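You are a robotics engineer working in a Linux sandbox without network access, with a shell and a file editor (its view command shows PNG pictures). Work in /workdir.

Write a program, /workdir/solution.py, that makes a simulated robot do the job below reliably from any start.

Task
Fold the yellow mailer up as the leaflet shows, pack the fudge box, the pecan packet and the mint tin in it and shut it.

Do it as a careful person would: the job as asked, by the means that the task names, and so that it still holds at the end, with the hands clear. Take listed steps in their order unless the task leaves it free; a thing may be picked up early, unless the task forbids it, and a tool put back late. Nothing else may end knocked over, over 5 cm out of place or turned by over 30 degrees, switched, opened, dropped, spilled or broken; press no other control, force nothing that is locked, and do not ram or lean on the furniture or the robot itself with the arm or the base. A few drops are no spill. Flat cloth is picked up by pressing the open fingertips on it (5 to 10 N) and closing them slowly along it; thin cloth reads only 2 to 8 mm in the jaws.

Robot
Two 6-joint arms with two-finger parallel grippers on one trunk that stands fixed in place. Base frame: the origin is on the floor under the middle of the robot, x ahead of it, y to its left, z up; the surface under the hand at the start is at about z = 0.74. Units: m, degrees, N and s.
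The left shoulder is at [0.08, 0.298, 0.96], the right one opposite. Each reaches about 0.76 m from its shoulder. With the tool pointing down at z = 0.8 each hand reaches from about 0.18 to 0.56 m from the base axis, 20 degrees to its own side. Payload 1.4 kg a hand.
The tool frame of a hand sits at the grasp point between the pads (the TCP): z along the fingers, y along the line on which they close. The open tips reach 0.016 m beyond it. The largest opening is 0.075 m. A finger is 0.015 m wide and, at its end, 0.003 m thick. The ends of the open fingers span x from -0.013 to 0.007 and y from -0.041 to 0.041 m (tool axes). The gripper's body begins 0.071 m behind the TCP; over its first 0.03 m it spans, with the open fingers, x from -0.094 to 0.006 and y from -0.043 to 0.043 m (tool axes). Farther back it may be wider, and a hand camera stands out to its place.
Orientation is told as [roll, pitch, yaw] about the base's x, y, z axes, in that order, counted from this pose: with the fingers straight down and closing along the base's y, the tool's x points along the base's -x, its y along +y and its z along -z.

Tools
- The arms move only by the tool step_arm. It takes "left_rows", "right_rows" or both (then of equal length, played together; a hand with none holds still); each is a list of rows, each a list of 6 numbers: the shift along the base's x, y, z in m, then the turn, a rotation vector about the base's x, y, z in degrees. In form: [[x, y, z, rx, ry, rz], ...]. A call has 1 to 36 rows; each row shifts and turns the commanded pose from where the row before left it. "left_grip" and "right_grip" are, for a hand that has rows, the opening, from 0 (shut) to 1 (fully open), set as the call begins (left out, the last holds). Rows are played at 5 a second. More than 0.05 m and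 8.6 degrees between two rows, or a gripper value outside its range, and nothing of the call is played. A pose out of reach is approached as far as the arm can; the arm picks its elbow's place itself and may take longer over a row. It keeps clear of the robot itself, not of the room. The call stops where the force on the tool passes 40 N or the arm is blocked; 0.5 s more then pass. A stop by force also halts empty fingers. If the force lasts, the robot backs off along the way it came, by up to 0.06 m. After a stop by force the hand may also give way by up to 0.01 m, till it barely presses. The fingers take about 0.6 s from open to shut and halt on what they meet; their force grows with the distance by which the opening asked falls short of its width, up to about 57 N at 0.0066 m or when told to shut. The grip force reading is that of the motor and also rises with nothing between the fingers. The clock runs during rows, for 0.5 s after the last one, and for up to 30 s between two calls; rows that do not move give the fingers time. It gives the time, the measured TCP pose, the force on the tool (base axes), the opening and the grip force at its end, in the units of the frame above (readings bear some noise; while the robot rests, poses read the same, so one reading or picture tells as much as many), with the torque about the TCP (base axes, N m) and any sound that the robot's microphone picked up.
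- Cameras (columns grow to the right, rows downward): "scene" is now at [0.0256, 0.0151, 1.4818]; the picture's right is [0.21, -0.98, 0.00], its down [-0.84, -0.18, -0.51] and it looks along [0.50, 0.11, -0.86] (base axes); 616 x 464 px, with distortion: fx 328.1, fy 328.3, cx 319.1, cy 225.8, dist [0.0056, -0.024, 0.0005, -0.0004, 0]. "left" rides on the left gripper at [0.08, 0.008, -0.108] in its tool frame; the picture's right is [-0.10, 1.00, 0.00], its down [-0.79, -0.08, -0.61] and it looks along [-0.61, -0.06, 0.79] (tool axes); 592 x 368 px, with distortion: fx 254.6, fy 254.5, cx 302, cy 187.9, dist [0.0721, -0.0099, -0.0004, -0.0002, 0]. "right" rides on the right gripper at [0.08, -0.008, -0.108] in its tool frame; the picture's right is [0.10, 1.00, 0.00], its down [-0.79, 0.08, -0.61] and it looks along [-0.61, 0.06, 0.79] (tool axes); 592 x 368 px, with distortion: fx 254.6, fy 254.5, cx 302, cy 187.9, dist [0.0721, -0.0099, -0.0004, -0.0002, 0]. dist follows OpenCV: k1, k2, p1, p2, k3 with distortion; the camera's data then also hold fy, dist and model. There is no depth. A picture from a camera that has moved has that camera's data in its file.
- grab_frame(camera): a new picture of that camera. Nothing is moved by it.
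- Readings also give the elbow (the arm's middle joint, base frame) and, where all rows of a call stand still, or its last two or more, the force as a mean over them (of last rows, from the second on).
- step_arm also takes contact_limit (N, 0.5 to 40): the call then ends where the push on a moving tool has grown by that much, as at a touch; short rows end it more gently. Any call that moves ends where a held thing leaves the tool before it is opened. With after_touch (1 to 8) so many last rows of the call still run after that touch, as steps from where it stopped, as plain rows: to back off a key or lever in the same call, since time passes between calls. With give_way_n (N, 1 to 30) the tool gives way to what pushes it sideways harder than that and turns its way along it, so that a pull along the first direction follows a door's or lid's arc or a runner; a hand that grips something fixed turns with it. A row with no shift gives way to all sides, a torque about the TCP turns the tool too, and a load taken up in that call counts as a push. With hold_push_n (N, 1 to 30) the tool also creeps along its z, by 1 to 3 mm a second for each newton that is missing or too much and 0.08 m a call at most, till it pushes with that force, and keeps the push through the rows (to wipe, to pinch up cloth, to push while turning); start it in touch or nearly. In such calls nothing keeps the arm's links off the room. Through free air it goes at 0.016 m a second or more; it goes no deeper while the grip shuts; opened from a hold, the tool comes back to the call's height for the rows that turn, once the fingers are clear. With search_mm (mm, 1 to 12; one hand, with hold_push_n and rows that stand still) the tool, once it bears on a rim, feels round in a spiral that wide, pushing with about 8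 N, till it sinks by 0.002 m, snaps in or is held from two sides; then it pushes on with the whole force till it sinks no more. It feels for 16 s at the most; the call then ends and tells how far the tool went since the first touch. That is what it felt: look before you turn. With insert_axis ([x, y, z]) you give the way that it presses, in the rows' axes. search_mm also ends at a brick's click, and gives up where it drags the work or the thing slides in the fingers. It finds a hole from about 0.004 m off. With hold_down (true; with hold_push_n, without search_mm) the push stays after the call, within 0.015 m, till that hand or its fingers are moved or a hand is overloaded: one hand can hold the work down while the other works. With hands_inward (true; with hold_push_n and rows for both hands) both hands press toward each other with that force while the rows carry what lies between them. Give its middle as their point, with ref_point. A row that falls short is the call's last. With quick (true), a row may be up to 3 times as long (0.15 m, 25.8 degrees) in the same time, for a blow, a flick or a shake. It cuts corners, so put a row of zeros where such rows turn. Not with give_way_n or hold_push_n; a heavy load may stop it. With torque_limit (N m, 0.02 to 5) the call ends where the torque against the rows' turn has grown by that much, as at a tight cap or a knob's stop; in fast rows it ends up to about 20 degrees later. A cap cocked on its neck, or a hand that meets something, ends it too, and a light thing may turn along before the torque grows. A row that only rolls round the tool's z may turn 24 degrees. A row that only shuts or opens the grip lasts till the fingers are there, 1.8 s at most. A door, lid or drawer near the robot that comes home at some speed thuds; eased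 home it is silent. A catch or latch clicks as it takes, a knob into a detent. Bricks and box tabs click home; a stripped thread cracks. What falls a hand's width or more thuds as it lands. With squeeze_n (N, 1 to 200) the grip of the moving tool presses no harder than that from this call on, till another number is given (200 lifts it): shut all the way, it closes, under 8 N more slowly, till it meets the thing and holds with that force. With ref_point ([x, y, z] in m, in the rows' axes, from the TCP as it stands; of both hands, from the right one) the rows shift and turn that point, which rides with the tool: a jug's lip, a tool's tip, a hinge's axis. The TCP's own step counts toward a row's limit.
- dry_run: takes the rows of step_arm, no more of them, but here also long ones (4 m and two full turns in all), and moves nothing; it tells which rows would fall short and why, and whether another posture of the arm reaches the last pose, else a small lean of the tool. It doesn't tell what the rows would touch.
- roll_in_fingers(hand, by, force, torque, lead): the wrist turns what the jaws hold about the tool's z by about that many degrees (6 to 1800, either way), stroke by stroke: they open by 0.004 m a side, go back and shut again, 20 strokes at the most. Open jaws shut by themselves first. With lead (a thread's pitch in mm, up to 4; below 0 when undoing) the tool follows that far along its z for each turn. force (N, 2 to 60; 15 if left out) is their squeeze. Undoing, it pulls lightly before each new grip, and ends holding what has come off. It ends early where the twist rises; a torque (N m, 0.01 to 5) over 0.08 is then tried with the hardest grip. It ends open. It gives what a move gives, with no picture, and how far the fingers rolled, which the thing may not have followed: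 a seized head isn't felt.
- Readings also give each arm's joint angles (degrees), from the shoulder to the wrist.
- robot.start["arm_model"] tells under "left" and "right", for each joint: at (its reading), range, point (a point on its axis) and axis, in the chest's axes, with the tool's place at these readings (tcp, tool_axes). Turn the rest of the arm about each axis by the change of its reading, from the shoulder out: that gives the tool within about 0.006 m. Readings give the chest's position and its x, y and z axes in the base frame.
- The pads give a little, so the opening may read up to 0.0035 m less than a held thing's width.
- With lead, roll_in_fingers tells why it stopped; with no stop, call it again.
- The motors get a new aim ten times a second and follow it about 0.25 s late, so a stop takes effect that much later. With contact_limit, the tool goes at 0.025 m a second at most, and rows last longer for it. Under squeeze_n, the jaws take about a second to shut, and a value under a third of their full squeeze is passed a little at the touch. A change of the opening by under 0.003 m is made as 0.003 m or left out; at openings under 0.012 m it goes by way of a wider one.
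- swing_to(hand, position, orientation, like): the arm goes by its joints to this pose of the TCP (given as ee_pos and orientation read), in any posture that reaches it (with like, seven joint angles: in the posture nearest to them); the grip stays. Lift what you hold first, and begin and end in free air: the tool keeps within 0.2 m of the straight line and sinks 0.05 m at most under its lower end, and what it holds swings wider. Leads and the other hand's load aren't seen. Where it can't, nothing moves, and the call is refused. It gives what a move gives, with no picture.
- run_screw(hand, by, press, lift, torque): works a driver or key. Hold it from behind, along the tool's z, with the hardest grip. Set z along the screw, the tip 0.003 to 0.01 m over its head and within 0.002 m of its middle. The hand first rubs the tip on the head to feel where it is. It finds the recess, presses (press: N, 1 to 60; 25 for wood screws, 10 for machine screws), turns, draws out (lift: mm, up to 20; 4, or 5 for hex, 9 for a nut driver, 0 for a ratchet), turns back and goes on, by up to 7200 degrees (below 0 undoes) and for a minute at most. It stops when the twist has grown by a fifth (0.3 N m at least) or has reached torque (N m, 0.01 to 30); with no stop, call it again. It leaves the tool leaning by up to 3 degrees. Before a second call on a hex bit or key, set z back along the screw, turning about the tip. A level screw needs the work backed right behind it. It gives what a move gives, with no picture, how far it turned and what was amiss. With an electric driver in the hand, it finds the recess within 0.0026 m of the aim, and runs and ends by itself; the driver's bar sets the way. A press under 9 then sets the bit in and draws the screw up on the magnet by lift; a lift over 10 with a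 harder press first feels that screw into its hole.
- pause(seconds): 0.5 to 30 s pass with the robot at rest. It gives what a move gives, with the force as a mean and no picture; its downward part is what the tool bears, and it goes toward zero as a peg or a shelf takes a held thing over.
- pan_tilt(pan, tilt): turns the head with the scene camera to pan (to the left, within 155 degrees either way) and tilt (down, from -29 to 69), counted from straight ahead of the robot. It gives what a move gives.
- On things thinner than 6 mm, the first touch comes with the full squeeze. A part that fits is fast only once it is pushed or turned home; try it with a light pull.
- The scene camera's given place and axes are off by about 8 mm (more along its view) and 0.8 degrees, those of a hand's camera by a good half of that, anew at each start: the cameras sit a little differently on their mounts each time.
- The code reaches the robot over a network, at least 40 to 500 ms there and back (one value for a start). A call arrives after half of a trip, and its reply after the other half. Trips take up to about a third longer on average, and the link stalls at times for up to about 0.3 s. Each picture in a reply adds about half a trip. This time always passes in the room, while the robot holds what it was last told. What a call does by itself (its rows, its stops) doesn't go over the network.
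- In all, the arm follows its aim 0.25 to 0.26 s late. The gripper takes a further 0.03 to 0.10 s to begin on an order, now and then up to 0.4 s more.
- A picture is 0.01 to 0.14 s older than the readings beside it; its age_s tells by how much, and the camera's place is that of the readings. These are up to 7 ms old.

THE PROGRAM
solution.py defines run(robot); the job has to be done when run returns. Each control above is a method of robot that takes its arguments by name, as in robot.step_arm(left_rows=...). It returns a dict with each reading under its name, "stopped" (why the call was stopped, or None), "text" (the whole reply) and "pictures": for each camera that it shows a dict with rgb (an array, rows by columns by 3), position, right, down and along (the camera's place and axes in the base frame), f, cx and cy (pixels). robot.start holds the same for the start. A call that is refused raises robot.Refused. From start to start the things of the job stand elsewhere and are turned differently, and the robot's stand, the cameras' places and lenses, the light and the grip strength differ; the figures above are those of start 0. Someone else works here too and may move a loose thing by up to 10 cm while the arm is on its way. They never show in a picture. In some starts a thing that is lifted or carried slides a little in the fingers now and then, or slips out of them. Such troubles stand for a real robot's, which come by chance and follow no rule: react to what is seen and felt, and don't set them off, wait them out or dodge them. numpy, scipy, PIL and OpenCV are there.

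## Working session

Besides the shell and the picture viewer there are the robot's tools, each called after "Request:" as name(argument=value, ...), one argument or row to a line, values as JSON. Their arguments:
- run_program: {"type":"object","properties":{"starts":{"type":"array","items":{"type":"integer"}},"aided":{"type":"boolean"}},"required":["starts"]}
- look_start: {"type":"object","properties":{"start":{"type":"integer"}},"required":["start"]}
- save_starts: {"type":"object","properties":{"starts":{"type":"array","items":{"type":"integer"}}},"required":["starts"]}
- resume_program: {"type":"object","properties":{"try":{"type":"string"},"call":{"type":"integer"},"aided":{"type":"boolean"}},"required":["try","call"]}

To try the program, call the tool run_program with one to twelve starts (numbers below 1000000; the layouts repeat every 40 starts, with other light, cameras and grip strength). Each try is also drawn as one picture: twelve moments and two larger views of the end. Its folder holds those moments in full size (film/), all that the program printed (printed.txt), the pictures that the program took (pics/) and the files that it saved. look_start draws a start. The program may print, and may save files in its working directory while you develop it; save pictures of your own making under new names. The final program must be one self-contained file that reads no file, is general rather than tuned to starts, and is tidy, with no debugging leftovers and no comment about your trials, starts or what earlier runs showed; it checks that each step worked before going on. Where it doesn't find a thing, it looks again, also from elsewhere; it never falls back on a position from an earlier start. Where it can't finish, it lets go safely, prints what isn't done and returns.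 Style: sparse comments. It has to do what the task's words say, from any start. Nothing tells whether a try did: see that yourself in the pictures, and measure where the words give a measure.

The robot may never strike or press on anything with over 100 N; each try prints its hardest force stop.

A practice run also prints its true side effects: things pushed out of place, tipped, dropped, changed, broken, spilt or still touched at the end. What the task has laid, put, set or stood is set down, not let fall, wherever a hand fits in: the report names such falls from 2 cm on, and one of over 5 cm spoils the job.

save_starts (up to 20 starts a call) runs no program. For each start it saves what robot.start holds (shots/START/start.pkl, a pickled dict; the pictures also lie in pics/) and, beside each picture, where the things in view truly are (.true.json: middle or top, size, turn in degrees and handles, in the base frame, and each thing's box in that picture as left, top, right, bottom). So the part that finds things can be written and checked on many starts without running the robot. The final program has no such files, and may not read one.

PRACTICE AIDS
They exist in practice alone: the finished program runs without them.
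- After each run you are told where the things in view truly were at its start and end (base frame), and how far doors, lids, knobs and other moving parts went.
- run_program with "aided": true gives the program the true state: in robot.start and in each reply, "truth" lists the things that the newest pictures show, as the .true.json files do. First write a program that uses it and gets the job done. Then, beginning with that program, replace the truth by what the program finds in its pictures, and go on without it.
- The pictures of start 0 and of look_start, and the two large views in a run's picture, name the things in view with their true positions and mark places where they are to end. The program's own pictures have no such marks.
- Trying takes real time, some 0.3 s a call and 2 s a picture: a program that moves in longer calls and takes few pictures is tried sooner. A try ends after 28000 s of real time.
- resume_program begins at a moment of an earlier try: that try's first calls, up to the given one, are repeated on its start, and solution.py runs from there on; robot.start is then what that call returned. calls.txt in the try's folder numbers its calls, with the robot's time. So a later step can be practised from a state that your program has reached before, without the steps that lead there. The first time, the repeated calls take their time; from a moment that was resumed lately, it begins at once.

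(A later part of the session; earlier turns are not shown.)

```bash
cd /workdir && cat tmp/resurvey.py; cat full.py; cat job.py
```

```text
import sys; sys.path.insert(0,'/workdir')
from dbg import *
from job import *
import sight
def replay(run,cls=Job):
    L=readlog(run); calls=[e for e in L if e['name']=='grab_frame']
    j=cls.__new__(cls); j.__dict__.update(calls[0]['d']); j.backdrop=0
    def pic(e): return pickle.load(open(f"/workdir/runs/{run}/p{e['n']:03d}_{e['args']['camera']}.pkl",'rb'))
    scene=j.view('scene',pic(calls[0]))
    t,yaw,share=find_blank(scene,(.42,0),320,range(0,360,4))
    blank=Shape(scene,t,yaw,j.angles).fitted(j.angles,{}); j.t,j.R=blank.t,turn(Z,blank.yaw); j.align(scene)
    end=[e for e in L if e['name']=='state' and str(e['args']).startswith('SURVEY')][0]['n']
    shots=[]
    for e in calls:
        h=e['args']['camera']
        if e['n']>end or h=='scene': continue
        j.reply=e['d']['reply']; box=[]
        j.look=lambda c:(box.append(j.view(c,pic(e))),box[0])[1]
        s=j.shoot(h)
        if s: s['n']=e['n']; s['view']=box[0]; shots.append(s); j.adjust(shots,blank)
    del j.look
    return j,shots,blank
def resid(j,shots):
    out=[]
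    for s in shots:
        tip,tool=j.arm[s['hand']].real.forward(s['q'])[:2]; lens=View.__new__(View)
        (lens.p,lens.R),(lens.K,lens.dist)=j.mount(s['hand'],j.error[s['hand']]),s['lens']
        seen=j.R@s['R']@lens.R.T
        out.append((s['n'],s['hand'],(j.t+j.R@s['p']-seen@lens.p-tip)*1e3,np.degrees(rotvec(seen@tool.T)),[(lens.project(c)-p).round(1) for c,p in s['tips']]))
    return out
if __name__=='__main__':
  for run in sys.argv[1:]:
    j,shots,blank=replay(run); print(run)
    for n,h,a,b,c in resid(j,shots): print(' ',n,h,a.round(1),b.round(1),*c)
    v=[s['view'] for s in shots]
    ims=[]
    for s in shots:
        im=s['view'].rgb.copy(); w=s['view']; w.p,w.R=j.t+j.R@s['p'],j.R@s['R']
        for name,P in PANELS.items(): cv2.polylines(im,[np.int32(w.project(j.t+MM*(P[3]+[0,0,2.7])@j.R.T)*16)],True,(255,0,0),1,shift=4)
        for c,p in s['tips']: cv2.circle(im,tuple(np.int32(p)),3,(0,255,0))
        cv2.putText(im,str(s['n']),(5,15),0,.5,(0,255,0)); ims.append(im)
    ims+=[0*ims[0]]*(-len(ims)%3)
    if run==sys.argv[1]: cv2.imwrite('tmp/m.png',np.vstack([np.hstack(ims[i:i+3]) for i in range(0,len(ims),3)])[...,::-1])
import sys; sys.path.insert(0,'/workdir')
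from dbg import *
from job import *
class B(Dbg,Job): pass
def run(robot):
    b=B(robot); b.dinit(); b.guarded(b.work)
from pack import *


def wing_grip(hand, bent, lid, lean=54):
    s = SIGN[hand]
    R, t = fold({'back': 89, 'lid': lid, hand + ' wing': bent})[hand + ' wing']
    return MM * (t + R @ [120 * s, 186, 0]), hand_axes(R @ (s * X * cos(lean) + Y * sin(lean)), -R @ Y), R[:, 2]


def outside(panel, x, depth, lid, flap=0):
    """A point on the outer face of the lid or its flap, so far from the crease, and the way into that face."""
    R, t = fold({'back': 89, 'lid': lid, 'flap': flap})[panel]
    return MM * (t + R @ [x, PANELS[panel][1][1] + depth, -2.5]), R[:, 2]


class Job(Packer):
    def __init__(self, robot):
        super().__init__(robot)
        self.holder, self.items, self.shunned, self.left_to_do = None, {}, set(), []

    def both(self, ways, hold=0, step=.03, **options):
        self.play({h: self.trace(h, way, step) for h, way in ways.items()}, hold, **options)

    def leave_wing(self, hand, width):
        self.move(hand, (None, None, 0 * Z), grip=width / .075, hold=3)
        tip, R = self.arm[hand].place()
        tip = tip - .035 * R[:, 2]
        self.move(hand, (tip,), (tip + self.vector(hand, .06, .005, .01),), (self.point(hand, 200, -50, 150), self.axes(hand, 45, -50)), step=.02)

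    def fold_wings(self):
        """Folds both wings in, brings the lid down till they are in the box, and creases it."""
        def wing(hand, bent, lid):
            tip, R, inward = wing_grip(hand, bent, lid)
            if hand == LEFT and bent > 55:
                R = turn(unit(np.cross(inward, -R[:, 2])), (bent - 55) * .68) @ R
                tip = tip + .0085 * unit(R[:, 1] * (R[:, 1] @ inward))
            return *self.placed((tip, R)), self.R @ inward * bent * .03 - 1.5 * Z

        def on_lid(lid, push):
            tip, inward = outside('flap', -20, 22, lid)
            return *self.placed((tip, hand_axes(slope(55, 180), -X))), push * self.R @ inward
        self.centre()
        start = [*[self.angles[h + ' wing'] for h in HANDS], self.angles['lid']]
        grips = {h: wing(h, start[k], start[2])[:2] for k, h in enumerate(HANDS)}
        self.approach(lambda: {h: self.swing(h, tip, R, -.06 * R[:, 2]) for h, (tip, R) in grips.items()}, left_grip=.5, right_grip=.5)
        self.both({h: [grips[h]] for h in HANDS}, 1, .012)
        self.both({h: [(None,)] for h in HANDS}, 4, left_grip=0, right_grip=0, squeeze_n=200)
        self.say('pinched', *HANDS)
        for hand in HANDS:
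            self.check_hold(hand, hand + ' wing')
        self.doubts.update({'left wing': 30, 'right wing': 30, 'lid': 20})
        for stages, options in (([start, (54, 54, 0)], {}), ([(56, 56, 0), (97, 93, 0)], {'left_grip': .02 / .075}), ([(97, 93, 0), (97, 93, 42)], {})):
            self.both({h: [wing(h, stage[k], stage[2]) for stage in between(stages, (5, 5, 3))] for k, h in enumerate(HANDS)}, 1, **options)
            self.say('folded', *HANDS)
        self.press(RIGHT, 1.5)
        self.leave_wing(LEFT, .03)
        tip, R, inward = on_lid(40, 1)
        self.move(LEFT, (self.point(LEFT, 170, 0, 200), R), (tip - .025 * inward,), grip=0)
        self.move(LEFT, on_lid(40, 0), on_lid(43, 1), step=.008, hold=1)
        self.say('on', *HANDS)
        self.leave_wing(RIGHT, .018)
        self.move(LEFT, *[on_lid(lid, lid / 50) for lid in range(48, 89, 5)], on_lid(88, 2.5), hold=2)
        self.say('down', LEFT)
        self.move(LEFT, *[on_lid(lid, 0) for lid in range(83, 30, -7)], (self.point(LEFT, 150, 0, 200),))
        self.expect('lid', 62, 5)
        for hand in HANDS:
            self.expect(hand + ' wing', 88, 30)
        self.away()
        self.locate()
        self.say('wings')
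        for hand in HANDS:
            if self.angles[hand + ' wing'] < 55:
                raise Trouble(f'the {hand} wing is not in the box')
            self.expect(hand + ' wing', 88)

    def brace(self):
        """Plants the left fingertips on the table behind the box, as a stop for it."""
        tip, R = self.placed((MM * np.array([30, 87, 3]), hand_axes(slope(50, 182), -X)))
        self.hover(LEFT, tip, R, 0, self.vector(LEFT, -.006, .02, .1))
        self.move(LEFT, (tip + self.vector(LEFT, -.006, .012, .022), R), (tip + self.vector(LEFT, -.006, -.005, .02),), step=.015)
        self.move(LEFT, (tip,), *[(None, None, -push * Z) for push in range(1, 6)], (None, None, -12 * Z), step=.004, hold=1)
        self.say('planted', LEFT)
        self.move(LEFT, (None, None, self.vector(LEFT, 0, -2, -15)), hold=1)
        self.holder = LEFT

    def see_lid(self):
        """Finds the angles of the lid and its flap from the side."""
        tip, R = vantage(self.point(RIGHT, 40, -20, 70), self.vector(RIGHT, *slope(70, 0)), self.vector(RIGHT, 1, 0, 0), .14)
        corner = self.point(RIGHT, 135, -130, 170)
        self.play({RIGHT: self.glide(RIGHT, corner, R)})
        self.move(RIGHT, (tip,), grip=1, hold=1)
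        self.settle(RIGHT)
        view = self.look(RIGHT)
        self.move(RIGHT, (corner,))
        view.hide_hand(view.tip, view.tool, self.width(RIGHT))
        evidence, box = view.evidence(), Shape(view, self.t, self.yaw(), self.angles)
        fits = [box.changed(angles={'lid': lid, 'flap': flap}).slid(evidence, 16) for lid in range(24, 93, 4) for flap in range(0, 111, 10)]
        shape = max(fits, key=lambda fit: fit[0])[1]
        shape = shape.fitted(shape.angles, {'lid': 3, 'flap': 6})
        share = shape.score(evidence) / (evidence[cv2.dilate(shape.mask(), np.ones((61, 61))) > 0] > 0).sum()
        self.note('lid', shape.angles['lid'], shape.angles['flap'], self.R.T @ (shape.t - self.t) * 1000, shape.yaw - self.yaw(), share)
        self.say('looked')
        for panel in ('lid', 'flap'):
            self.expect(panel, shape.angles[panel], 15)
        if share < .65 or apart(shape, self.t, self.yaw()) > 35:
            raise Moved('the box has moved')
        self.t = self.t + self.R[:, 1] * ((shape.t - self.t) @ self.R[:, 1])
        return self.angles['lid'], self.angles['flap']

    def in_front(self, y, z, push=0, down=0):
        return self.point(RIGHT, -12, y, z), self.axes(RIGHT, 47, -44, (-1, -.5, 0)), self.vector(RIGHT, 0, push, -down)

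    def on_flap(self, lid, flap, push=0):
        """The right fingertips on the flap's outer face, pushing into it."""
        _, y, z = outside('flap', 0, 43, lid, flap)[0] / MM
        return self.in_front(y + 3 * cos(lid + flap), z + 1, -push * cos(lid + flap), push * sin(lid + flap))

    def bend_flap(self):
        """Bends the flat flap by pressing it down over the front wall."""
        lid = self.angles['lid']
        self.hover(RIGHT, *self.on_flap(lid, -15)[:2], 0, .03 * Z)
        self.move(RIGHT, *[self.on_flap(*stage) for stage in between([(lid, -15, 0), (lid, 0, 1), (86, 0, 1.5), (86, 20, 3.5), (84, 60, 5.5)], (4, 7, 2))], hold=1)
        self.say('bent', *HANDS)
        self.move(RIGHT, self.in_front(-110, 75), self.in_front(-135, 100), step=.015)
        self.expect('lid', 68)
        self.expect('flap', 21)

    def crease_flap(self):
        """Catches the flap's edge on the back of the fingers and pushes it well in, which leaves it bent by half and the lid high."""
        _, y, z = outside('flap', 0, 58, self.angles['lid'], self.angles['flap'])[0] / MM
        z -= 24
        self.hover(RIGHT, *self.in_front(y - 26, z)[:2], 0, self.vector(RIGHT, .02, -.01, .05))
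        self.move(RIGHT, self.in_front(y - 26, z), self.in_front(y - 8, z), step=.015)
        self.say('before', RIGHT)
        stages = between([(y - 8, z, 0), (y - 4, z - 3, 3), (max(y, -100), 64, 6), (-78, 64, 6), (-64, 72, 5), (-54, 73, 5)], (7, 10, 3))
        self.follow(RIGHT, [self.in_front(*stage) for stage in stages])
        self.move(RIGHT, self.in_front(-73, 92, 3), self.in_front(-85, 116), self.in_front(-120, 125), step=.008)

    def astride(self, y, z, push=0, down=0, roll=21):
        """Open jaws over the flap's crease, placed by the fingertip that is in front."""
        across = np.array([0, cos(roll), sin(roll)])
        R = hand_axes(self.R @ (np.cross(X, across) * cos(32) + X * sin(32)), self.R @ X)
        return self.point(RIGHT, *([18, y + 1, z + 4] + 27 * across)), R, self.vector(RIGHT, 0, push, -down)

    def tuck_flap(self):
        """One finger pushes the bent flap in over the front wall while the other brings the lid down."""
        def on_face(lid, flap, push=0, depth=44):
            return self.astride(*outside('flap', 0, depth, lid, flap)[0][1:] / MM, push, push / 2)
        lid, flap = self.angles['lid'], self.angles['flap']
        self.hover(RIGHT, *on_face(lid, flap - 25)[:2], .054, self.vector(RIGHT, .01, -.01, .03))
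        self.move(RIGHT, on_face(lid, flap - 25), on_face(lid, flap - 8), step=.01)
        self.say('before', RIGHT)
        stages = between([(lid, flap - 8, 0, 44), (lid + 2, flap + 15, 1, 43), (50, 92, 3, 38), (51, 116, 3.5, 36)], (4, 10, 5, 5))
        inside = (-37, 88, 3.5, 2), (-39, 81, 3.5, 2.5), (-41, 77, 3.5, 3.5), (-45, 75, 3, 6), (-50, 74, 2, 8, 15), (-55, 74, 1, 8, 8)
        self.follow(RIGHT, [*[on_face(*stage) for stage in stages], *[self.astride(*stage) for stage in inside]])
        self.lift(RIGHT, self.vector(RIGHT, .008, -.008, .015), self.vector(RIGHT, .06, -.035, .085))

    def press_lid(self):
        at = self.in_front
        self.hover(RIGHT, *at(-28, 135)[:2], 0, 0)
        self.move(RIGHT, at(-30, 100, 0, 2), at(-34, 70, 0, 5), at(-34, 70, 0, 12), step=.008, hold=3)
        self.say('shut', *HANDS)
        down = self.tip(RIGHT)[2] < TABLE + .071
        self.lift(RIGHT, .01 * Z, .07 * Z)
        return down

    def shut(self):
        self.brace()
        down = False
        for _ in range(12):
            lid, flap = self.see_lid()
            if down and lid > 80 and flap > 45:
                break
            step = self.press_lid if flap > (62 if lid > 76 else 80) else self.bend_flap if flap < 10 else self.tuck_flap if flap > 40 and lid < 61 else self.crease_flap
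            down = step()
        else:
            raise Trouble('the flap does not go in')
        self.lift(LEFT, self.vector(LEFT, .03, .01, .1))
        self.holder = None
        self.away()

    def recover(self):
        """Sets down what a hand still carries, lets go of everything and takes the hands away."""
        low = [hand for hand in HANDS if self.tip(hand)[2] < .97]
        loaded, self.loaded, self.holder = self.loaded, False, None
        for hand in low:
            if loaded and self.width(hand) > .038 and self.reply[hand + '_gripper_force'] > 5:
                self.arm[hand].q = self.arm[hand].joints(self.reply)
                with suppress(Trouble):
                    self.move(hand, ([*self.tip(hand)[:2], TABLE + .008], None, 0 * Z), step=.005, contact_limit=8)
        self.withdraw(*low)
        self.away()

    def insist(self, step, *args, tries=5):
        for attempt in range(tries):
            try:
                if attempt and step != self.survey:
                    self.locate()
                self.note('STEP', step.__name__, *args)
                return step(*args)
            except Trouble as trouble:
                self.note('TROUBLE', step.__name__, trouble, self.where())
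                if attempt == tries - 1 or isinstance(trouble, Hopeless):
                    raise
                self.recover()

    def work(self):
        floors = 2 * HALF + np.cumsum([0] + [size[2] for size in ITEMS.values()])
        self.left_to_do = [
            ('find the mailer', self.survey),
            ('make room for it', self.clear_table),
            *[(f'raise the {wall} wall', self.raise_wall, wall) for wall in ('front', 'back')],
            *[(f'fold the {side} ears in', self.fold_ears, side) for side in HANDS],
            ('lock the left side', self.fold_left_side),
            ('lock the right side', self.fold_right_side),
            ('bring the box within reach', self.centre),
            *[(f'pack the {name}', self.pack, name, floor) for name, floor in zip(ITEMS, floors)],
            ('fold the wings in', self.fold_wings),
            ('tuck the flap in and shut the lid', self.shut)]
        self.call('pan_tilt', pan=0, tilt=60)
        while self.left_to_do:
            self.insist(*self.left_to_do[0][1:])
            del self.left_to_do[0]


def run(robot):
    job = Job(robot)
    try:
        job.work()
    except Exception as trouble:
        with suppress(Trouble, robot.Refused):
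            job.recover()
        print(f'Stopped: {trouble}. Not done: ' + ', '.join(step[0] for step in job.left_to_do) + '.')
    else:
        print('The mailer is folded, packed and shut.')
```

```bash
cd /workdir && cat core.py
```

```text
import re
from contextlib import suppress
from copy import copy
from itertools import product

import cv2
import numpy as np
from scipy.spatial.transform import Rotation

LEFT, RIGHT = 'left', 'right'
HANDS = (LEFT, RIGHT)
OTHER = {LEFT: RIGHT, RIGHT: LEFT}
SIGN = {LEFT: -1, RIGHT: 1}
X, Y, Z = np.eye(3)
DOWN = np.diag([-1., 1., -1.])
TIP = np.array([-.002, 0, .016])
JOINTS = [0, 1, 3, 4, 5, 6]
FRICTION = np.radians([.28, 1.05, .82, .7, .7, .75])
STIFFNESS = np.array([80, 80, 80, 10, 10, 10.])
MOST_GIVE = np.radians(8)


class Trouble(Exception):
    pass


class OutOfReach(Trouble):
    pass


class Moved(Trouble):
    pass


class Hopeless(Trouble):
    pass


def cos(deg):
    return np.cos(np.radians(deg))


def sin(deg):
    return np.sin(np.radians(deg))


def wrap(deg, period=360):
    return (deg + period / 2) % period - period / 2


def unit(v):
    return np.asarray(v, float) / np.linalg.norm(v)


def rotation(v):
    return cv2.Rodrigues(np.asarray(v, float))[0]


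def turn(axis, deg):
    return rotation(np.radians(deg) * np.asarray(axis, float))


def rotvec(R):
    v = np.array([R[2, 1] - R[1, 2], R[0, 2] - R[2, 0], R[1, 0] - R[0, 1]]) / 2
    s = np.linalg.norm(v)
    return v if s < 1e-9 else v * np.arctan2(s, (np.trace(R) - 1) / 2) / s


class Chain:
    """An arm's kinematics; error holds its joints' offsets and the shift and turn of its shoulder."""

    def __init__(self, start, name, error=np.zeros(12)):
        model = start['arm_model'][name]
        chest = np.array(start['chest axes']).T
        C, shoulder = rotation(error[9:]) @ chest, np.array(model['point'][0])
        origin = start['chest position'] + chest @ shoulder + error[6:9]
        self.q0 = np.radians(np.array(model['at'])[JOINTS]) - error[:6]
        self.low, self.high = np.radians(np.array(model['range'])[JOINTS]).T
        self.points = (np.array(model['point'])[JOINTS] - shoulder) @ C.T + origin
        self.axes = [unit(C @ a) for a in np.array(model['axis'])[JOINTS]]
        self.R0 = Rotation.from_matrix(C @ np.array(model['tool_axes']).T).as_matrix()
        self.tip0 = C @ (model['tcp'] - shoulder) + origin + self.R0 @ TIP

    def forward(self, q):
        R, t, axes, points = np.eye(3), np.zeros(3), [], []
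        for axis, point, angle in zip(self.axes, self.points, q - self.q0):
            axes.append(R @ axis)
            points.append(R @ point + t)
            R = R @ rotation(axis * angle)
            t = points[-1] - R @ point
        tip = R @ self.tip0 + t
        return tip, R @ self.R0, np.array(axes), np.cross(axes, tip - points)

    def solve(self, tip, R, q, slack=0., weight=.2):
        low, high = self.low - slack, self.high + slack
        for _ in range(40):
            p, Rq, axes, levers = self.forward(q)
            error = np.r_[tip - p, weight * rotvec(R @ Rq.T)]
            J = np.hstack([levers, weight * axes])
            for _ in range(3):
                dq = np.linalg.solve(J @ J.T + 1e-5 * np.eye(6), J @ error)
                stuck = (q <= low) & (dq < 0) | (q >= high) & (dq > 0)
                if not stuck.any():
                    break
                J[stuck] = 0
            if error @ error < 1e-10 or np.abs(dq).max() < 1e-5:
                break
            q = np.clip(q + dq * min(1, .4 / np.abs(dq).max()), low, high)
        return q, np.linalg.norm(error)

    def nearly(self, tip, R, q):
        """A posture that reaches the point, with the hand turned a little otherwise where it has to be."""
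        exact, error = self.solve(tip, R, q)
        if error > 5e-4:
            exact, error = self.solve(tip, R, q, -.02, .02)
        if error > .005:
            raise OutOfReach(f'a hand cannot reach {np.round(tip, 3)}')
        return exact


class Arm:
    """One arm as its motors read and as it really stands, and the aim that it was last given."""

    def __init__(self, start, name):
        self.name = name
        self.read = self.real = Chain(start, name)
        self.rest(start)

    def rest(self, reply):
        self.command, self.q, self.drag, self.force = self.pose(reply), self.joints(reply), np.zeros(6), np.zeros(6)

    def pose(self, reply):
        R = Rotation.from_euler('xyz', reply[self.name + '_orientation'], degrees=True).as_matrix() @ DOWN
        return np.array(reply[self.name + '_ee_pos']), R

    def joints(self, reply):
        p, R = self.pose(reply)
        return self.read.solve(p + R @ TIP, R, np.radians(np.array(reply[self.name + '_joint angles'])[JOINTS]), .1)[0]

    def place(self, q=None):
        return self.real.forward(self.q if q is None else q)[:2]

    def posture(self, tip, R):
        for seed in (self.q, np.radians([0, 40, 80, 40, 90, 0]), np.radians([0, 40, 60, 40, 90 + 40 * SIGN[self.name], 0])):
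            q, error = self.real.solve(tip, R, seed)
            if error < 5e-4:
                return q
        raise OutOfReach(f'the {self.name} hand cannot reach {np.round(tip, 3)}')

    def room(self, q):
        """How far a posture is from the joints' ends in degrees, and from the robot's body in like measure."""
        tip, R = self.read.forward(q)[:2]
        wrist, camera, *corners = tip + np.array([(0, 0, -.2), (.083, 0, -.128), (-.094, -.043, -.11), (-.094, .043, -.11)]) @ R.T
        gaps = (max(tip[0] - .21, min(tip[0] - .1, abs(tip[1]) - .17)), max(wrist[0] - .185, abs(wrist[1]) - .45), max(camera[0] - .14, abs(camera[1]) - .42),
                max(camera[0] - .18, abs(camera[1]) - .2, camera[2] - .865), np.linalg.norm((wrist - self.read.points[0])[:2]) - .175,
                *[max(x - .175, abs(y) - .2, z - .915) for x, y, z in corners])
        return min(np.degrees(np.r_[q - self.real.low, self.real.high - q, q[2] - .4, 1.1 + SIGN[self.name] * q[0]]).min(), 400 * min(gaps))

    def margin(self, poses):
        try:
            q, least = self.posture(*poses[0][:2]), 90
        except OutOfReach:
            return -1
        for pose in poses:
            q, error = self.real.solve(*pose[:2], q)
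            least = min(least, self.room(q) if error < 5e-4 else -1)
        return least

    def aim(self, q, drag, force):
        """The TCP command that holds posture q against the joints' friction and pushes with this force."""
        axes, levers = self.real.forward(q)[2:]
        give = np.hstack([levers, axes]) @ force / STIFFNESS
        q = q + FRICTION * drag + give / max(1, np.abs(give).max() / MOST_GIVE)
        tip, R = self.read.forward(np.clip(q, self.read.low + .002, self.read.high - .002))[:2]
        return tip - R @ TIP, R


class Body:
    """Moves the fingertips along waypoints (tip, axes, force); None keeps what was."""

    def __init__(self, robot):
        self.robot = robot
        self.reply = robot.start
        self.loaded, self.sounds = False, ''
        self.arm = {h: Arm(robot.start, h) for h in HANDS}

    def call(self, name, **args):
        reply = getattr(self.robot, name)(**args)
        self.reply = {**self.reply, **reply}
        self.sounds += ''.join(re.findall('heard:.*', reply['text']))
        return self.reply

    def felt(self, hand):
        arm = self.arm[hand]
        return arm.place(arm.joints(self.reply))

    def tip(self, hand):
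        return self.felt(hand)[0]

    def trace(self, hand, waypoints, step):
        arm = self.arm[hand]
        q, (tip, R), force, track = arm.q, arm.place(), arm.force, []
        for waypoint in waypoints:
            goal = [old if new is None else np.array(new, float) for new, old in zip(list(waypoint) + [None] * 2, (tip, R, force))]
            swing, goal[2] = rotvec(goal[1] @ R.T), np.r_[goal[2], 0, 0, 0][:6]
            n = int(max(np.linalg.norm(goal[0] - tip) / step, np.linalg.norm(swing) / .1, np.linalg.norm(goal[2] - force) / 3) - .01) + 1
            for u in np.arange(1, n + 1) / n:
                q = arm.real.nearly(tip + u * (goal[0] - tip), rotation(u * swing) @ R, q)
                track.append((q, force + u * (goal[2] - force)))
            tip, R, force = goal
        return track

    def move(self, hand, *waypoints, step=.03, hold=0, **options):
        return self.play({hand: self.trace(hand, waypoints, step)}, hold, **{(f'{hand}_grip' if k == 'grip' else k): v for k, v in options.items()})

    def follow(self, hand, waypoints):
        """Leads the fingertips against a resistance: the aim runs ahead by what they have stayed behind."""
        lead = np.zeros(3)
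        for tip, R, force in waypoints:
            self.move(hand, (tip + lead, R, force), step=.006)
            self.say('follow '+str(np.round(self.R.T@(tip-self.tip(hand))*1e3).astype(int)), hand)
            lead = np.clip(lead + .7 * (tip - self.tip(hand)), -.03, .03)

    def swing(self, hand, tip, R, shift=0):
        """The way to a pose, or to a place so far from it, by the joints, as a track."""
        arm = self.arm[hand]
        goal = arm.real.nearly(tip + shift, R, arm.posture(tip, R))
        start, R0 = arm.place()
        n = int(max(np.abs(goal - arm.q).max() / .13, np.linalg.norm(tip + shift - start) / .04, np.linalg.norm(rotvec(R @ R0.T)) / .12)) + 1
        return [(arm.q + (goal - arm.q) * k / n, np.zeros(6)) for k in range(1, n + 1)]

    def glide(self, hand, tip, R):
        """Like a swing, but the fingertips keep to the straight line."""
        arm, track = self.arm[hand], self.swing(hand, tip, R)
        line = np.linspace(arm.place()[0], tip, len(track) + 1)[1:]
        return [(arm.real.nearly(point, arm.place(q)[1], q), force) for point, (q, force) in zip(line, track)]

    def play(self, tracks, hold=0, patience=3, **options):
        """Plays tracks of postures and pushes; tells whether they ran to their end without the touch that was asked for."""
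        length = max(map(len, tracks.values())) + hold
        states = {h: [(self.arm[h].q, self.arm[h].drag, self.arm[h].force, self.arm[h].command)] for h in tracks}
        for i in range(length):
            new = {}
            for h, track in tracks.items():
                q, force = track[min(i, len(track) - 1)]
                last = states[h][-1]
                drag = np.clip(last[1] + (q - last[0]) / np.radians(.15), -1, 1)
                p, R = self.arm[h].aim(q, drag, force)
                new[h] = q, drag, force, p - last[3][0], rotvec(R @ last[3][1].T)
            parts = int(max(max(np.linalg.norm(s[3]) / .049, np.linalg.norm(s[4]) / .146) for s in new.values())) + 1
            for h, (q, drag, force, shift, swing) in new.items():
                for _ in range(parts):
                    p, R = states[h][-1][3]
                    states[h].append((q, drag, force, (p + shift / parts, rotation(swing / parts) @ R)))
        count = len(next(iter(states.values()))) - 1
        for first in range(0, count, 36):
            last = min(first + 36, count)
            for h, track in states.items():
                poses = [s[3] for s in track[first:last + 1]]
                options[h + '_rows'] = [np.r_[b[0] - a[0], np.degrees(rotvec(b[1] @ a[1].T))].tolist() for a, b in zip(poses, poses[1:])]
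                arm = self.arm[h]
                arm.q, arm.drag, arm.force, arm.command = track[last]
            text, stopped = map(self.call('step_arm', **options).get, ('text', 'stopped'))
            slipped = re.search(r'row (\d+).*left the tool', text)
            if stopped or slipped:
                self.halted(tracks)
            paused = not self.loaded and slipped or not stopped and re.search(r'row (\d+):[^;]*; short by 0.0(0[0-8])? m and [0-4]\.', text)
            if paused and patience:
                done = min(first + int(paused[1]), count)
                for h, track in states.items():
                    arm = self.arm[h]
                    arm.q, arm.drag, arm.force, arm.command = *track[done][:3], arm.pose(self.reply) if slipped else track[done][3]
                return self.play({h: [(s[0], s[2]) for s in track[done:]] for h, track in states.items()}, 0, patience - 1, **options)
            if 'out of reach' in text:
                for h in tracks:
                    self.arm[h].rest(self.reply)
                raise OutOfReach('a move fell short')
            if stopped and 'contact_limit' not in options:
                raise Trouble(stopped)
            if stopped:
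                return False
        return True

    def halted(self, moving):
        """A stop leaves the aims of both hands where the hands are; one that was holding takes its aim up again."""
        for hand in moving:
            self.arm[hand].rest(self.reply)
        for hand in set(HANDS) - set(moving):
            self.arm[hand].command = self.arm[hand].pose(self.reply)
            if self.arm[hand].force.any():
                self.move(hand, (None,))

    def settle(self, hand):
        """Gives a hand in free air its aim anew, since stops and rows that fall a little short shift it."""
        p, R = self.arm[hand].command
        with suppress(self.robot.Refused):
            self.call('swing_to', hand=hand, position=p.tolist(), orientation=Rotation.from_matrix(R @ DOWN).as_euler('xyz', degrees=True).tolist(),
                      like=list(self.reply[hand + '_joint angles']))
```

```bash
cd /workdir && sed -n 1,330p steps.py
```

```text
from sight import *

END = {'back': 1, 'front': -1}
FACING = {'back': 0, 'front': 180}
STATION = .45, 0
SIDE_WAY = (160, 66, 50), (134, 80, 60), (108, 87, 72), (90, 92, 85)
WALL_WAY = (35, 0, 55), (32, 15, 52), (28, 30, 48), (22, 45, 36), (16, 60, 22), (11, 75, 10), (7, 90, 0), (2, 115, -3), (-3, 147, -10)


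def laid(x, y, yaw):
    """The mailer's frame for a place on the table; at yaw 0 its lid points away from the robot."""
    return np.array([x, y, TABLE]), turn(Z, yaw - 90)


def within(frame, pose):
    return frame[0] + frame[1] @ pose[0], frame[1] @ pose[1]


def between(stages, steps):
    stages = np.array(stages, float)
    for a, b in zip(stages, stages[1:]):
        n = int(np.abs((b - a) / steps).max()) + 1
        yield from (a + (b - a) * k / n for k in range(1, n + 1))


class Flap:
    """A panel as something to take hold of: a point of its crease, the ways out from it and along it, and its length."""

    def __init__(self, panel, side, crease, out, along, length):
        self.panel, self.side, self.length = panel, side, MM * length
        self.crease, self.out, self.along = MM * np.r_[crease, 0], out, along
        self.parent = PANELS[panel][0]

    def grip(self, bent, up=0, lean=28, camera=1):
        """The pinch on it in the mailer's frame, with itself and its parent folded by these angles."""
        R, t = fold({self.parent: up, self.panel: bent})[self.panel]
        tip = self.crease + (self.length - .019) * self.out + MM * (2 + lean / 6) * self.along
        return MM * t + R @ tip, hand_axes(R @ (self.out * cos(lean) + self.along * sin(lean)), -camera * R @ self.along)


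EARS = {(side, wall): Flap(f'{side} {wall} ear', side, (90 * s, 82 * end), s * X, end * Y, 48.3) for side, s in SIGN.items() for wall, end in END.items()}
FRONTS = [Flap('front', side, (38 * s, -54), -Y, s * X, 65) for side, s in SIGN.items()]
HOLDS = {side: Flap('front', side, (56 * s, -54), -Y, s * X, 65) for side, s in SIGN.items()}
LINERS = {side: Flap(side + ' liner', side, (167 * s, -27), s * X, Y, 62.9) for side, s in SIGN.items()}


def span_pose(hinge, inward, camera, lean, roll, width, push=0):
    """Open jaws across a flat panel: one fingertip stays just behind its crease and bears the push."""
    T = turn(np.cross(Z, inward), roll)
    lever = T @ inward * (width / 2 + .0015)
    tip = hinge + .0015 * inward + (.0007 + .006 * sin(abs(lean))) * Z - lever
    return tip, T @ hand_axes(Z * cos(lean) + camera * sin(lean), camera), np.r_[-push * Z, np.cross(lever, -push * Z)]


class Folder(Sight):
    def point(self, side, x, y, z):
        """A point of the mailer's frame in mm, with x toward that side."""
        return self.t + MM * self.vector(side, x, y, z)

    def vector(self, side, x, y, z):
        return self.R @ [SIGN[side] * x, y, z]

    def axes(self, side, elevation, azimuth, camera=(0, -1, 0)):
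        return hand_axes(self.vector(side, *slope(elevation, azimuth)), self.vector(side, *camera))

    def placed(self, pose):
        return within((self.t, self.R), pose)

    def lay(self, near=0):
        return np.array([*self.t[:2], near + wrap(self.yaw() + 90 - near)])

    def width(self, hand):
        return self.reply[hand + '_grip_width']

    def hover(self, hand, tip, R, width, shift):
        self.play({hand: self.swing(hand, tip, R, shift)}, **{hand + '_grip': width / .075})
        self.settle(hand)

    def approach(self, tracks, **options):
        """Brings hands near the mailer, and makes sure that it still lies where it was."""
        self.play(tracks(), **options)
        if not self.holder and apart(self.glance()[0], self.t, self.yaw()) > 7:
            self.away(*tracks())
            if self.locate() > 4:
                raise Moved('the mailer has moved')
            self.play(tracks(), **options)
        for hand in tracks():
            self.settle(hand)

    def near(self, hand, tip, R, width, shift):
        self.approach(lambda: {hand: self.swing(hand, tip, R, shift)}, **{hand + '_grip': width / .075})

    def skim(self, hand, start, end, R):
        """Moves the fingertips along the table; where they catch on it, tries again a little higher."""
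        for lift in (0, .003, .006):
            self.move(hand, (start + .012 * unit(start - end) + (.012 + lift) * Z, R), (start + lift * Z,), step=.012)
            self.say('low', hand)
            if self.move(hand, (end + lift * Z,), step=.005, hold=1, contact_limit=15):
                return
        raise Trouble('the fingers catch on something')

    def lift(self, hand, *shifts):
        self.arm[hand].q = self.arm[hand].joints(self.reply)
        self.move(hand, (None, None, 0 * Z), *[(self.tip(hand) + shift,) for shift in shifts])

    def release(self, hand, width=.03, back=.05):
        self.move(hand, (None, None, 0 * Z), hold=1)
        self.move(hand, (None,), grip=width / .075, hold=3)
        tip, R = self.arm[hand].place()
        self.move(hand, (tip - back * R[:, 2],))

    def withdraw(self, *hands):
        """Opens these hands where they are and lifts them clear."""
        for hand in hands:
            self.arm[hand].q, self.arm[hand].force = self.arm[hand].joints(self.reply), np.zeros(6)
        for hand in hands:
            with suppress(Trouble):
                self.move(hand, (None,), hold=1)
                self.move(hand, (None,), grip=min(self.width(hand) + .025, .075) / .075, squeeze_n=200, hold=3)
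        for hand in hands:
            for shift in (-.03 * self.felt(hand)[1][:, 2], .06 * Z):
                with suppress(Trouble):
                    self.lift(hand, shift)

    def span(self, hand, flap, place):
        """Catches a flat panel's edge with one finger and rolls it up, so that it stays raised a little."""
        length = flap.length
        wide = min(.075, length + .016)
        behind, level = (wide - length) / 2, -np.degrees(.0035 / wide)
        place = place[0] + behind * place[1], *place[1:]
        self.near(hand, *span_pose(*place, 10, wide)[:2], wide, .08 * Z)
        held = 0
        for tilt in (0, -1.3, 1.3, -1.3, -2.5, 0):
            tip, R, _ = span_pose(*place, 10, wide)
            self.move(hand, (tip + .011 * Z, R), step=.02, hold=1)
            self.move(hand, span_pose(*place, 10, wide, 1), span_pose(*place, 10, wide, 11), step=.004)
            while held < 2:
                self.move(hand, span_pose(*place, level + tilt, wide, 11), step=.005, hold=1)
                self.move(hand, span_pose(*place, level + tilt, length + behind, 11), step=.002, hold=6, grip=(length - .012) / .075, squeeze_n=8)
                width = self.width(hand)
                self.say('caught', hand)
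                self.move(hand, *[span_pose(*place, a, width, 11) for a in np.linspace(0, 42, 7)], step=.01)
                self.say('rolled', hand)
                caught = self.reply[hand + '_gripper_force'] > 2
                self.move(hand, span_pose(*place, 42, wide, 11), grip=wide / .075, step=.01, hold=2)
                if not caught:
                    break
                held += 1
            self.lift(hand, .012 * Z, .04 * Z - .02 * place[1])
            if held == 2:
                break
            if width < length - .009:
                place = place[0] - .003 * place[1], *place[1:]
        self.lift(hand, .03 * Z)
        self.say('spanned', hand)
        if not held:
            raise Trouble(f'the edge of the {flap.panel} was not caught')
        self.expect(flap.panel, 24 if flap.panel == 'front' else 18)

    def span_place(self, flap, camera, lean):
        return self.t + self.R @ flap.crease, -self.R @ flap.out, camera * self.R @ flap.along, lean

    def plan_span(self, flap):
        """The best margin, hand and place for spanning that panel."""
        plans = []
        for hand in HANDS:
            for camera in (-1, 1):
                for lean in (0, 8, -8, 16):
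                    place = self.span_place(flap, camera, lean)
                    poses = [span_pose(*place, roll, flap.length - .012) for roll in (-3, 20, 42)]
                    poses.append((poses[-1][0] + .05 * Z, poses[-1][1]))
                    plans.append((min(self.arm[hand].margin(poses), 25) - abs(lean) / 4, hand, place))
        return max(plans, key=lambda plan: plan[0])

    def first_bend(self, flap):
        """The angle at which a panel is pinched: the hand has to clear the table."""
        return max(self.angles[flap.panel], 22 if self.angles.get(flap.parent, 0) > 25 else 55)

    def take(self, hand, flap, lean=28, camera=1):
        """Raises a panel if need be, brings one finger under it and pinches it."""
        up = self.angles.get(flap.parent, 0)
        if up < 25 and self.angles[flap.panel] < 12:
            _, spanner, place = self.plan_span(flap)
            self.away(OTHER[spanner])
            self.span(spanner, flap, place)
            if spanner != hand:
                self.away(spanner)
            self.locate()
        raised = self.angles[flap.panel]
        tip, R = self.placed(flap.grip(self.first_bend(flap), up, lean, camera))
        if up > 25 or raised > 36:
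            self.near(hand, tip, R, .045, .02 * Z - .04 * R[:, 2])
            self.move(hand, (tip - .04 * R[:, 2], R), (tip,), step=.01, hold=1)
            return self.pinch(hand, flap.panel)
        out = self.R @ flap.out
        edge = self.t + self.R @ flap.crease + flap.length * (out * cos(raised) + Z * sin(raised))
        middle = edge - .019 * (out * cos(55) + Z * sin(55)) + .0225 * (Z * cos(55) - out * sin(55))
        start = tip + out * ((middle - tip) @ out) + Z * (max(middle[2], TABLE + .0155 + .0075 * sin(abs(lean))) - tip[2])
        way = out + Z * max(0, raised - 22) / 23
        self.near(hand, start, R, .045, .04 * way + .04 * Z)
        self.skim(hand, start + .025 * way, start, R)
        self.say('scooped', hand)
        self.doubts[flap.panel] = 20
        self.pinch(hand, flap.panel, tip)

    def pinch(self, hand, panel, tip=None, squeeze=200):
        self.move(hand, (tip,), grip=0, squeeze_n=squeeze, step=.003, hold=4 + (squeeze < 200))
        self.say('pinched', hand)
        self.check_hold(hand, panel)

    def check_hold(self, hand, panel):
        if self.width(hand) < .001:
            raise Trouble(f'the {panel} is not in the fingers')

    def carry(self, hand, grip, stages, push=0):
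        """Leads the pinched mailer through stages: x, y, yaw and the angles that the grip takes."""
        steps = [.02, .02, 6, 6, 6][:len(stages[0])]
        self.move(hand, *[(*within(laid(*s[:3]), grip(*s[3:])), -push * Z) for s in between(stages, steps)], hold=1)
        self.t, self.R = laid(*stages[-1][:3])
        self.check_hold(hand, 'mailer')

    def outline(self):
        frames = fold(self.angles)
        return MM * np.concatenate([frames[name][1] + panel[3] @ frames[name][0].T for name, panel in PANELS.items()])

    def inland(self, x):
        return max(x, self.edge + .09)

    def lane(self, x, y, yaw, outline):
        """The place nearest to x at which the mailer, so turned, is clear of the robot, the table's edge and the leaflet."""
        ahead, aside, _ = laid(0, 0, yaw)[1] @ outline.T
        leaflet = np.interp(y + aside, self.foot[:, 1], self.foot[:, 0])
        return np.array([min(max(self.inland(x), .12 - ahead.min()), (leaflet - ahead).min() - .015), y, yaw])

    def plan_carry(self, hand, grip, goal, swing):
        """How much of the way to the goal would be left and its cost, and the stages that this hand can lead it through."""
        here, outline, arm, plans = self.lay(), self.outline(), self.arm[hand], []
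        try:
            first = arm.posture(*self.placed(grip))
        except OutOfReach:
            return (np.inf, 0), [here]
        for x, y in ((.38, 0), (.34, 0), (.36, .05), (.36, -.05)):
            yaws = np.linspace(here[2], here[2] + swing, int(abs(swing) / 15) + 2)
            stages = [here, *[self.lane(x, y, yaw, outline) for yaw in yaws], (*goal[:2], yaws[-1])]
            q, least, done = first, 20, [here]
            for stage in between(stages, (.04, .04, 15)):
                q, error = arm.real.solve(*within(laid(*stage), grip), q)
                room = arm.room(q) if error < 5e-4 else 0
                if room < 7:
                    break
                least = min(least, room)
                done.append(stage)
            left = abs(done[-1][2] - yaws[-1]) + 400 * np.linalg.norm(done[-1][:2] - goal[:2])
            plans.append(((round(left / 5), abs(swing) / 20 + 40 * abs(y) - least), done))
        return min(plans, key=lambda plan: plan[0])

    def wall_start(self, hand, wall):
        return self.lane(.42 if wall == 'front' else .39, .06 * SIGN[hand], FACING[wall] - SIGN[hand] * WALL_WAY[0][0], self.outline())

    def ears(self, wall):
        """The ear by which each hand may raise this wall; its other ear has to stay flat."""
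        sides = [side for side in HANDS if self.angles[f'{OTHER[side]} {wall} ear'] < 8]
        return {side if wall == 'back' else OTHER[side]: EARS[side, wall] for side in sides}

    def flap_room(self, hand, flap, lean=28, camera=1, bends=()):
        up = self.angles.get(flap.parent, 0)
        poses = [self.placed(flap.grip(bent, up, lean, camera)) for bent in (self.first_bend(flap), *bends)]
        room = self.arm[hand].margin([(poses[0][0] - .04 * poses[0][1][:, 2] + .02 * Z, poses[0][1]), *poses])
        if room < 3 or up > 25 or self.angles[flap.panel] > 12:
            return room
        on_table = (self.t + self.R @ (flap.crease + (flap.length + .012) * flap.out))[0] > self.edge + .02
        return min(room, self.plan_span(flap)[0] + 2) if on_table else -1

    def wall_way(self, hand, wall):
        start, goal, s, now = self.lay(FACING[wall]), self.wall_start(hand, wall), SIGN[hand], self.angles[wall]
        way = [(np.interp(up, [30, 90], [goal[0], self.inland(.42)]), s * np.interp(up, [0, 90], [.06, .04]), FACING[wall] - s * yaw, up, bent) for yaw, up, bent in WALL_WAY]
        return [(*start, now, self.first_bend(self.ears(wall)[hand])), *[stage for stage in way if stage[3] > now - 5]]

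    def ready_hand(self, wall):
        """The hand that can raise this wall from where the mailer lies."""
        for hand, ear in self.ears(wall).items():
            way = self.wall_way(hand, wall)
            poses = [within(laid(*s[:3]), ear.grip(s[4], s[3])) for s in between(way, (.04, .04, 15, 15, 15))]
            if abs(way[0][2] - way[1][2]) < 40 and self.flap_room(hand, ear) > 6 and self.arm[hand].margin(poses) > 4:
                return hand

    def leads(self, wall):
        """Ways to take the mailer by a flap toward a place from which this wall is raised: the best for each place and sense of turning."""
        plans = {}
        flaps = [*FRONTS, *self.ears('back').values(), *self.ears('front').values()] if self.angles['front'] < 25 else FRONTS
        for flap in flaps:
            goals = [self.wall_start(hand, wall) for hand, ear in self.ears(wall).items() if flap.parent != wall or flap is ear]
            cost = 6 * (flap.panel == 'front') + 8 * (self.angles[flap.panel] < 12)
            for hand, lean, camera in product(HANDS, (0, -18, 18), (1, -1)):
                if self.flap_room(hand, flap, lean, camera, (70, 85)) > 5:
                    for goal, sense in product(goals, (0, -360)):
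                        (left, effort), stages = self.plan_carry(hand, flap.grip(85, 0, lean, camera), goal, (goal[2] - self.lay()[2]) % 360 + sense)
                        plans.setdefault((goal[2], sense), []).append(((left, effort + cost), stages, hand, flap, lean, camera))
        return sorted((min(ways, key=lambda plan: plan[0]) for ways in plans.values()), key=lambda plan: plan[0])

    def plan_lead(self, wall):
        """The first of the fewest leads after which this wall can be raised."""
        queue = [(self, None)]
        for state, first in queue:
            for plan in state.leads(wall):
                (_, stages, _, flap, *_), future = plan, copy(state)
                (future.t, future.R), future.angles = laid(*stages[-1]), {**state.angles, flap.panel: max(state.angles[flap.panel], 42)}
                if future.ready_hand(wall):
                    return first or plan
                if len(queue) < 14 and len(stages) > 2:
                    queue.append((future, first or plan))
        return queue[1][1] if queue[1:] else None

    def draw(self, spot, way):
        """Presses the fingertips on something that lies on the table and draws it along."""
        hand, heading, plans = LEFT if spot[1] > 0 else RIGHT, np.degrees(np.arctan2(way[1], way[0])), []
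        for lean, aside, camera in product((15, 30, 42, 55), (0, -35, 35), (90, -90)):
            R = hand_axes(slope(90 - lean, heading + aside), slope(0, heading + aside + camera))
            plans.append((min(self.arm[hand].margin([(spot, R), (spot + .03 * Z, R), (spot + way, R)]), 16) - lean / 25 - abs(aside) / 50, R))
        self.note('draw', max(p[0] for p in plans), np.argmax([p[0] for p in plans]))
        R = max(plans, key=lambda plan: plan[0])[1]
        self.hover(hand, spot, R, 0, .07 * Z + .03 * unit(way))
        self.move(hand, (spot + .02 * Z, R), (spot,), (None, None, -7 * Z), step=.01, hold=1)
        self.say('on', hand)
        self.move(hand, (spot + way,), step=.01, hold=1)
        self.say('drawn', hand)
        self.lift(hand, .07 * Z)
        self.away(hand)

    def drag(self):
```

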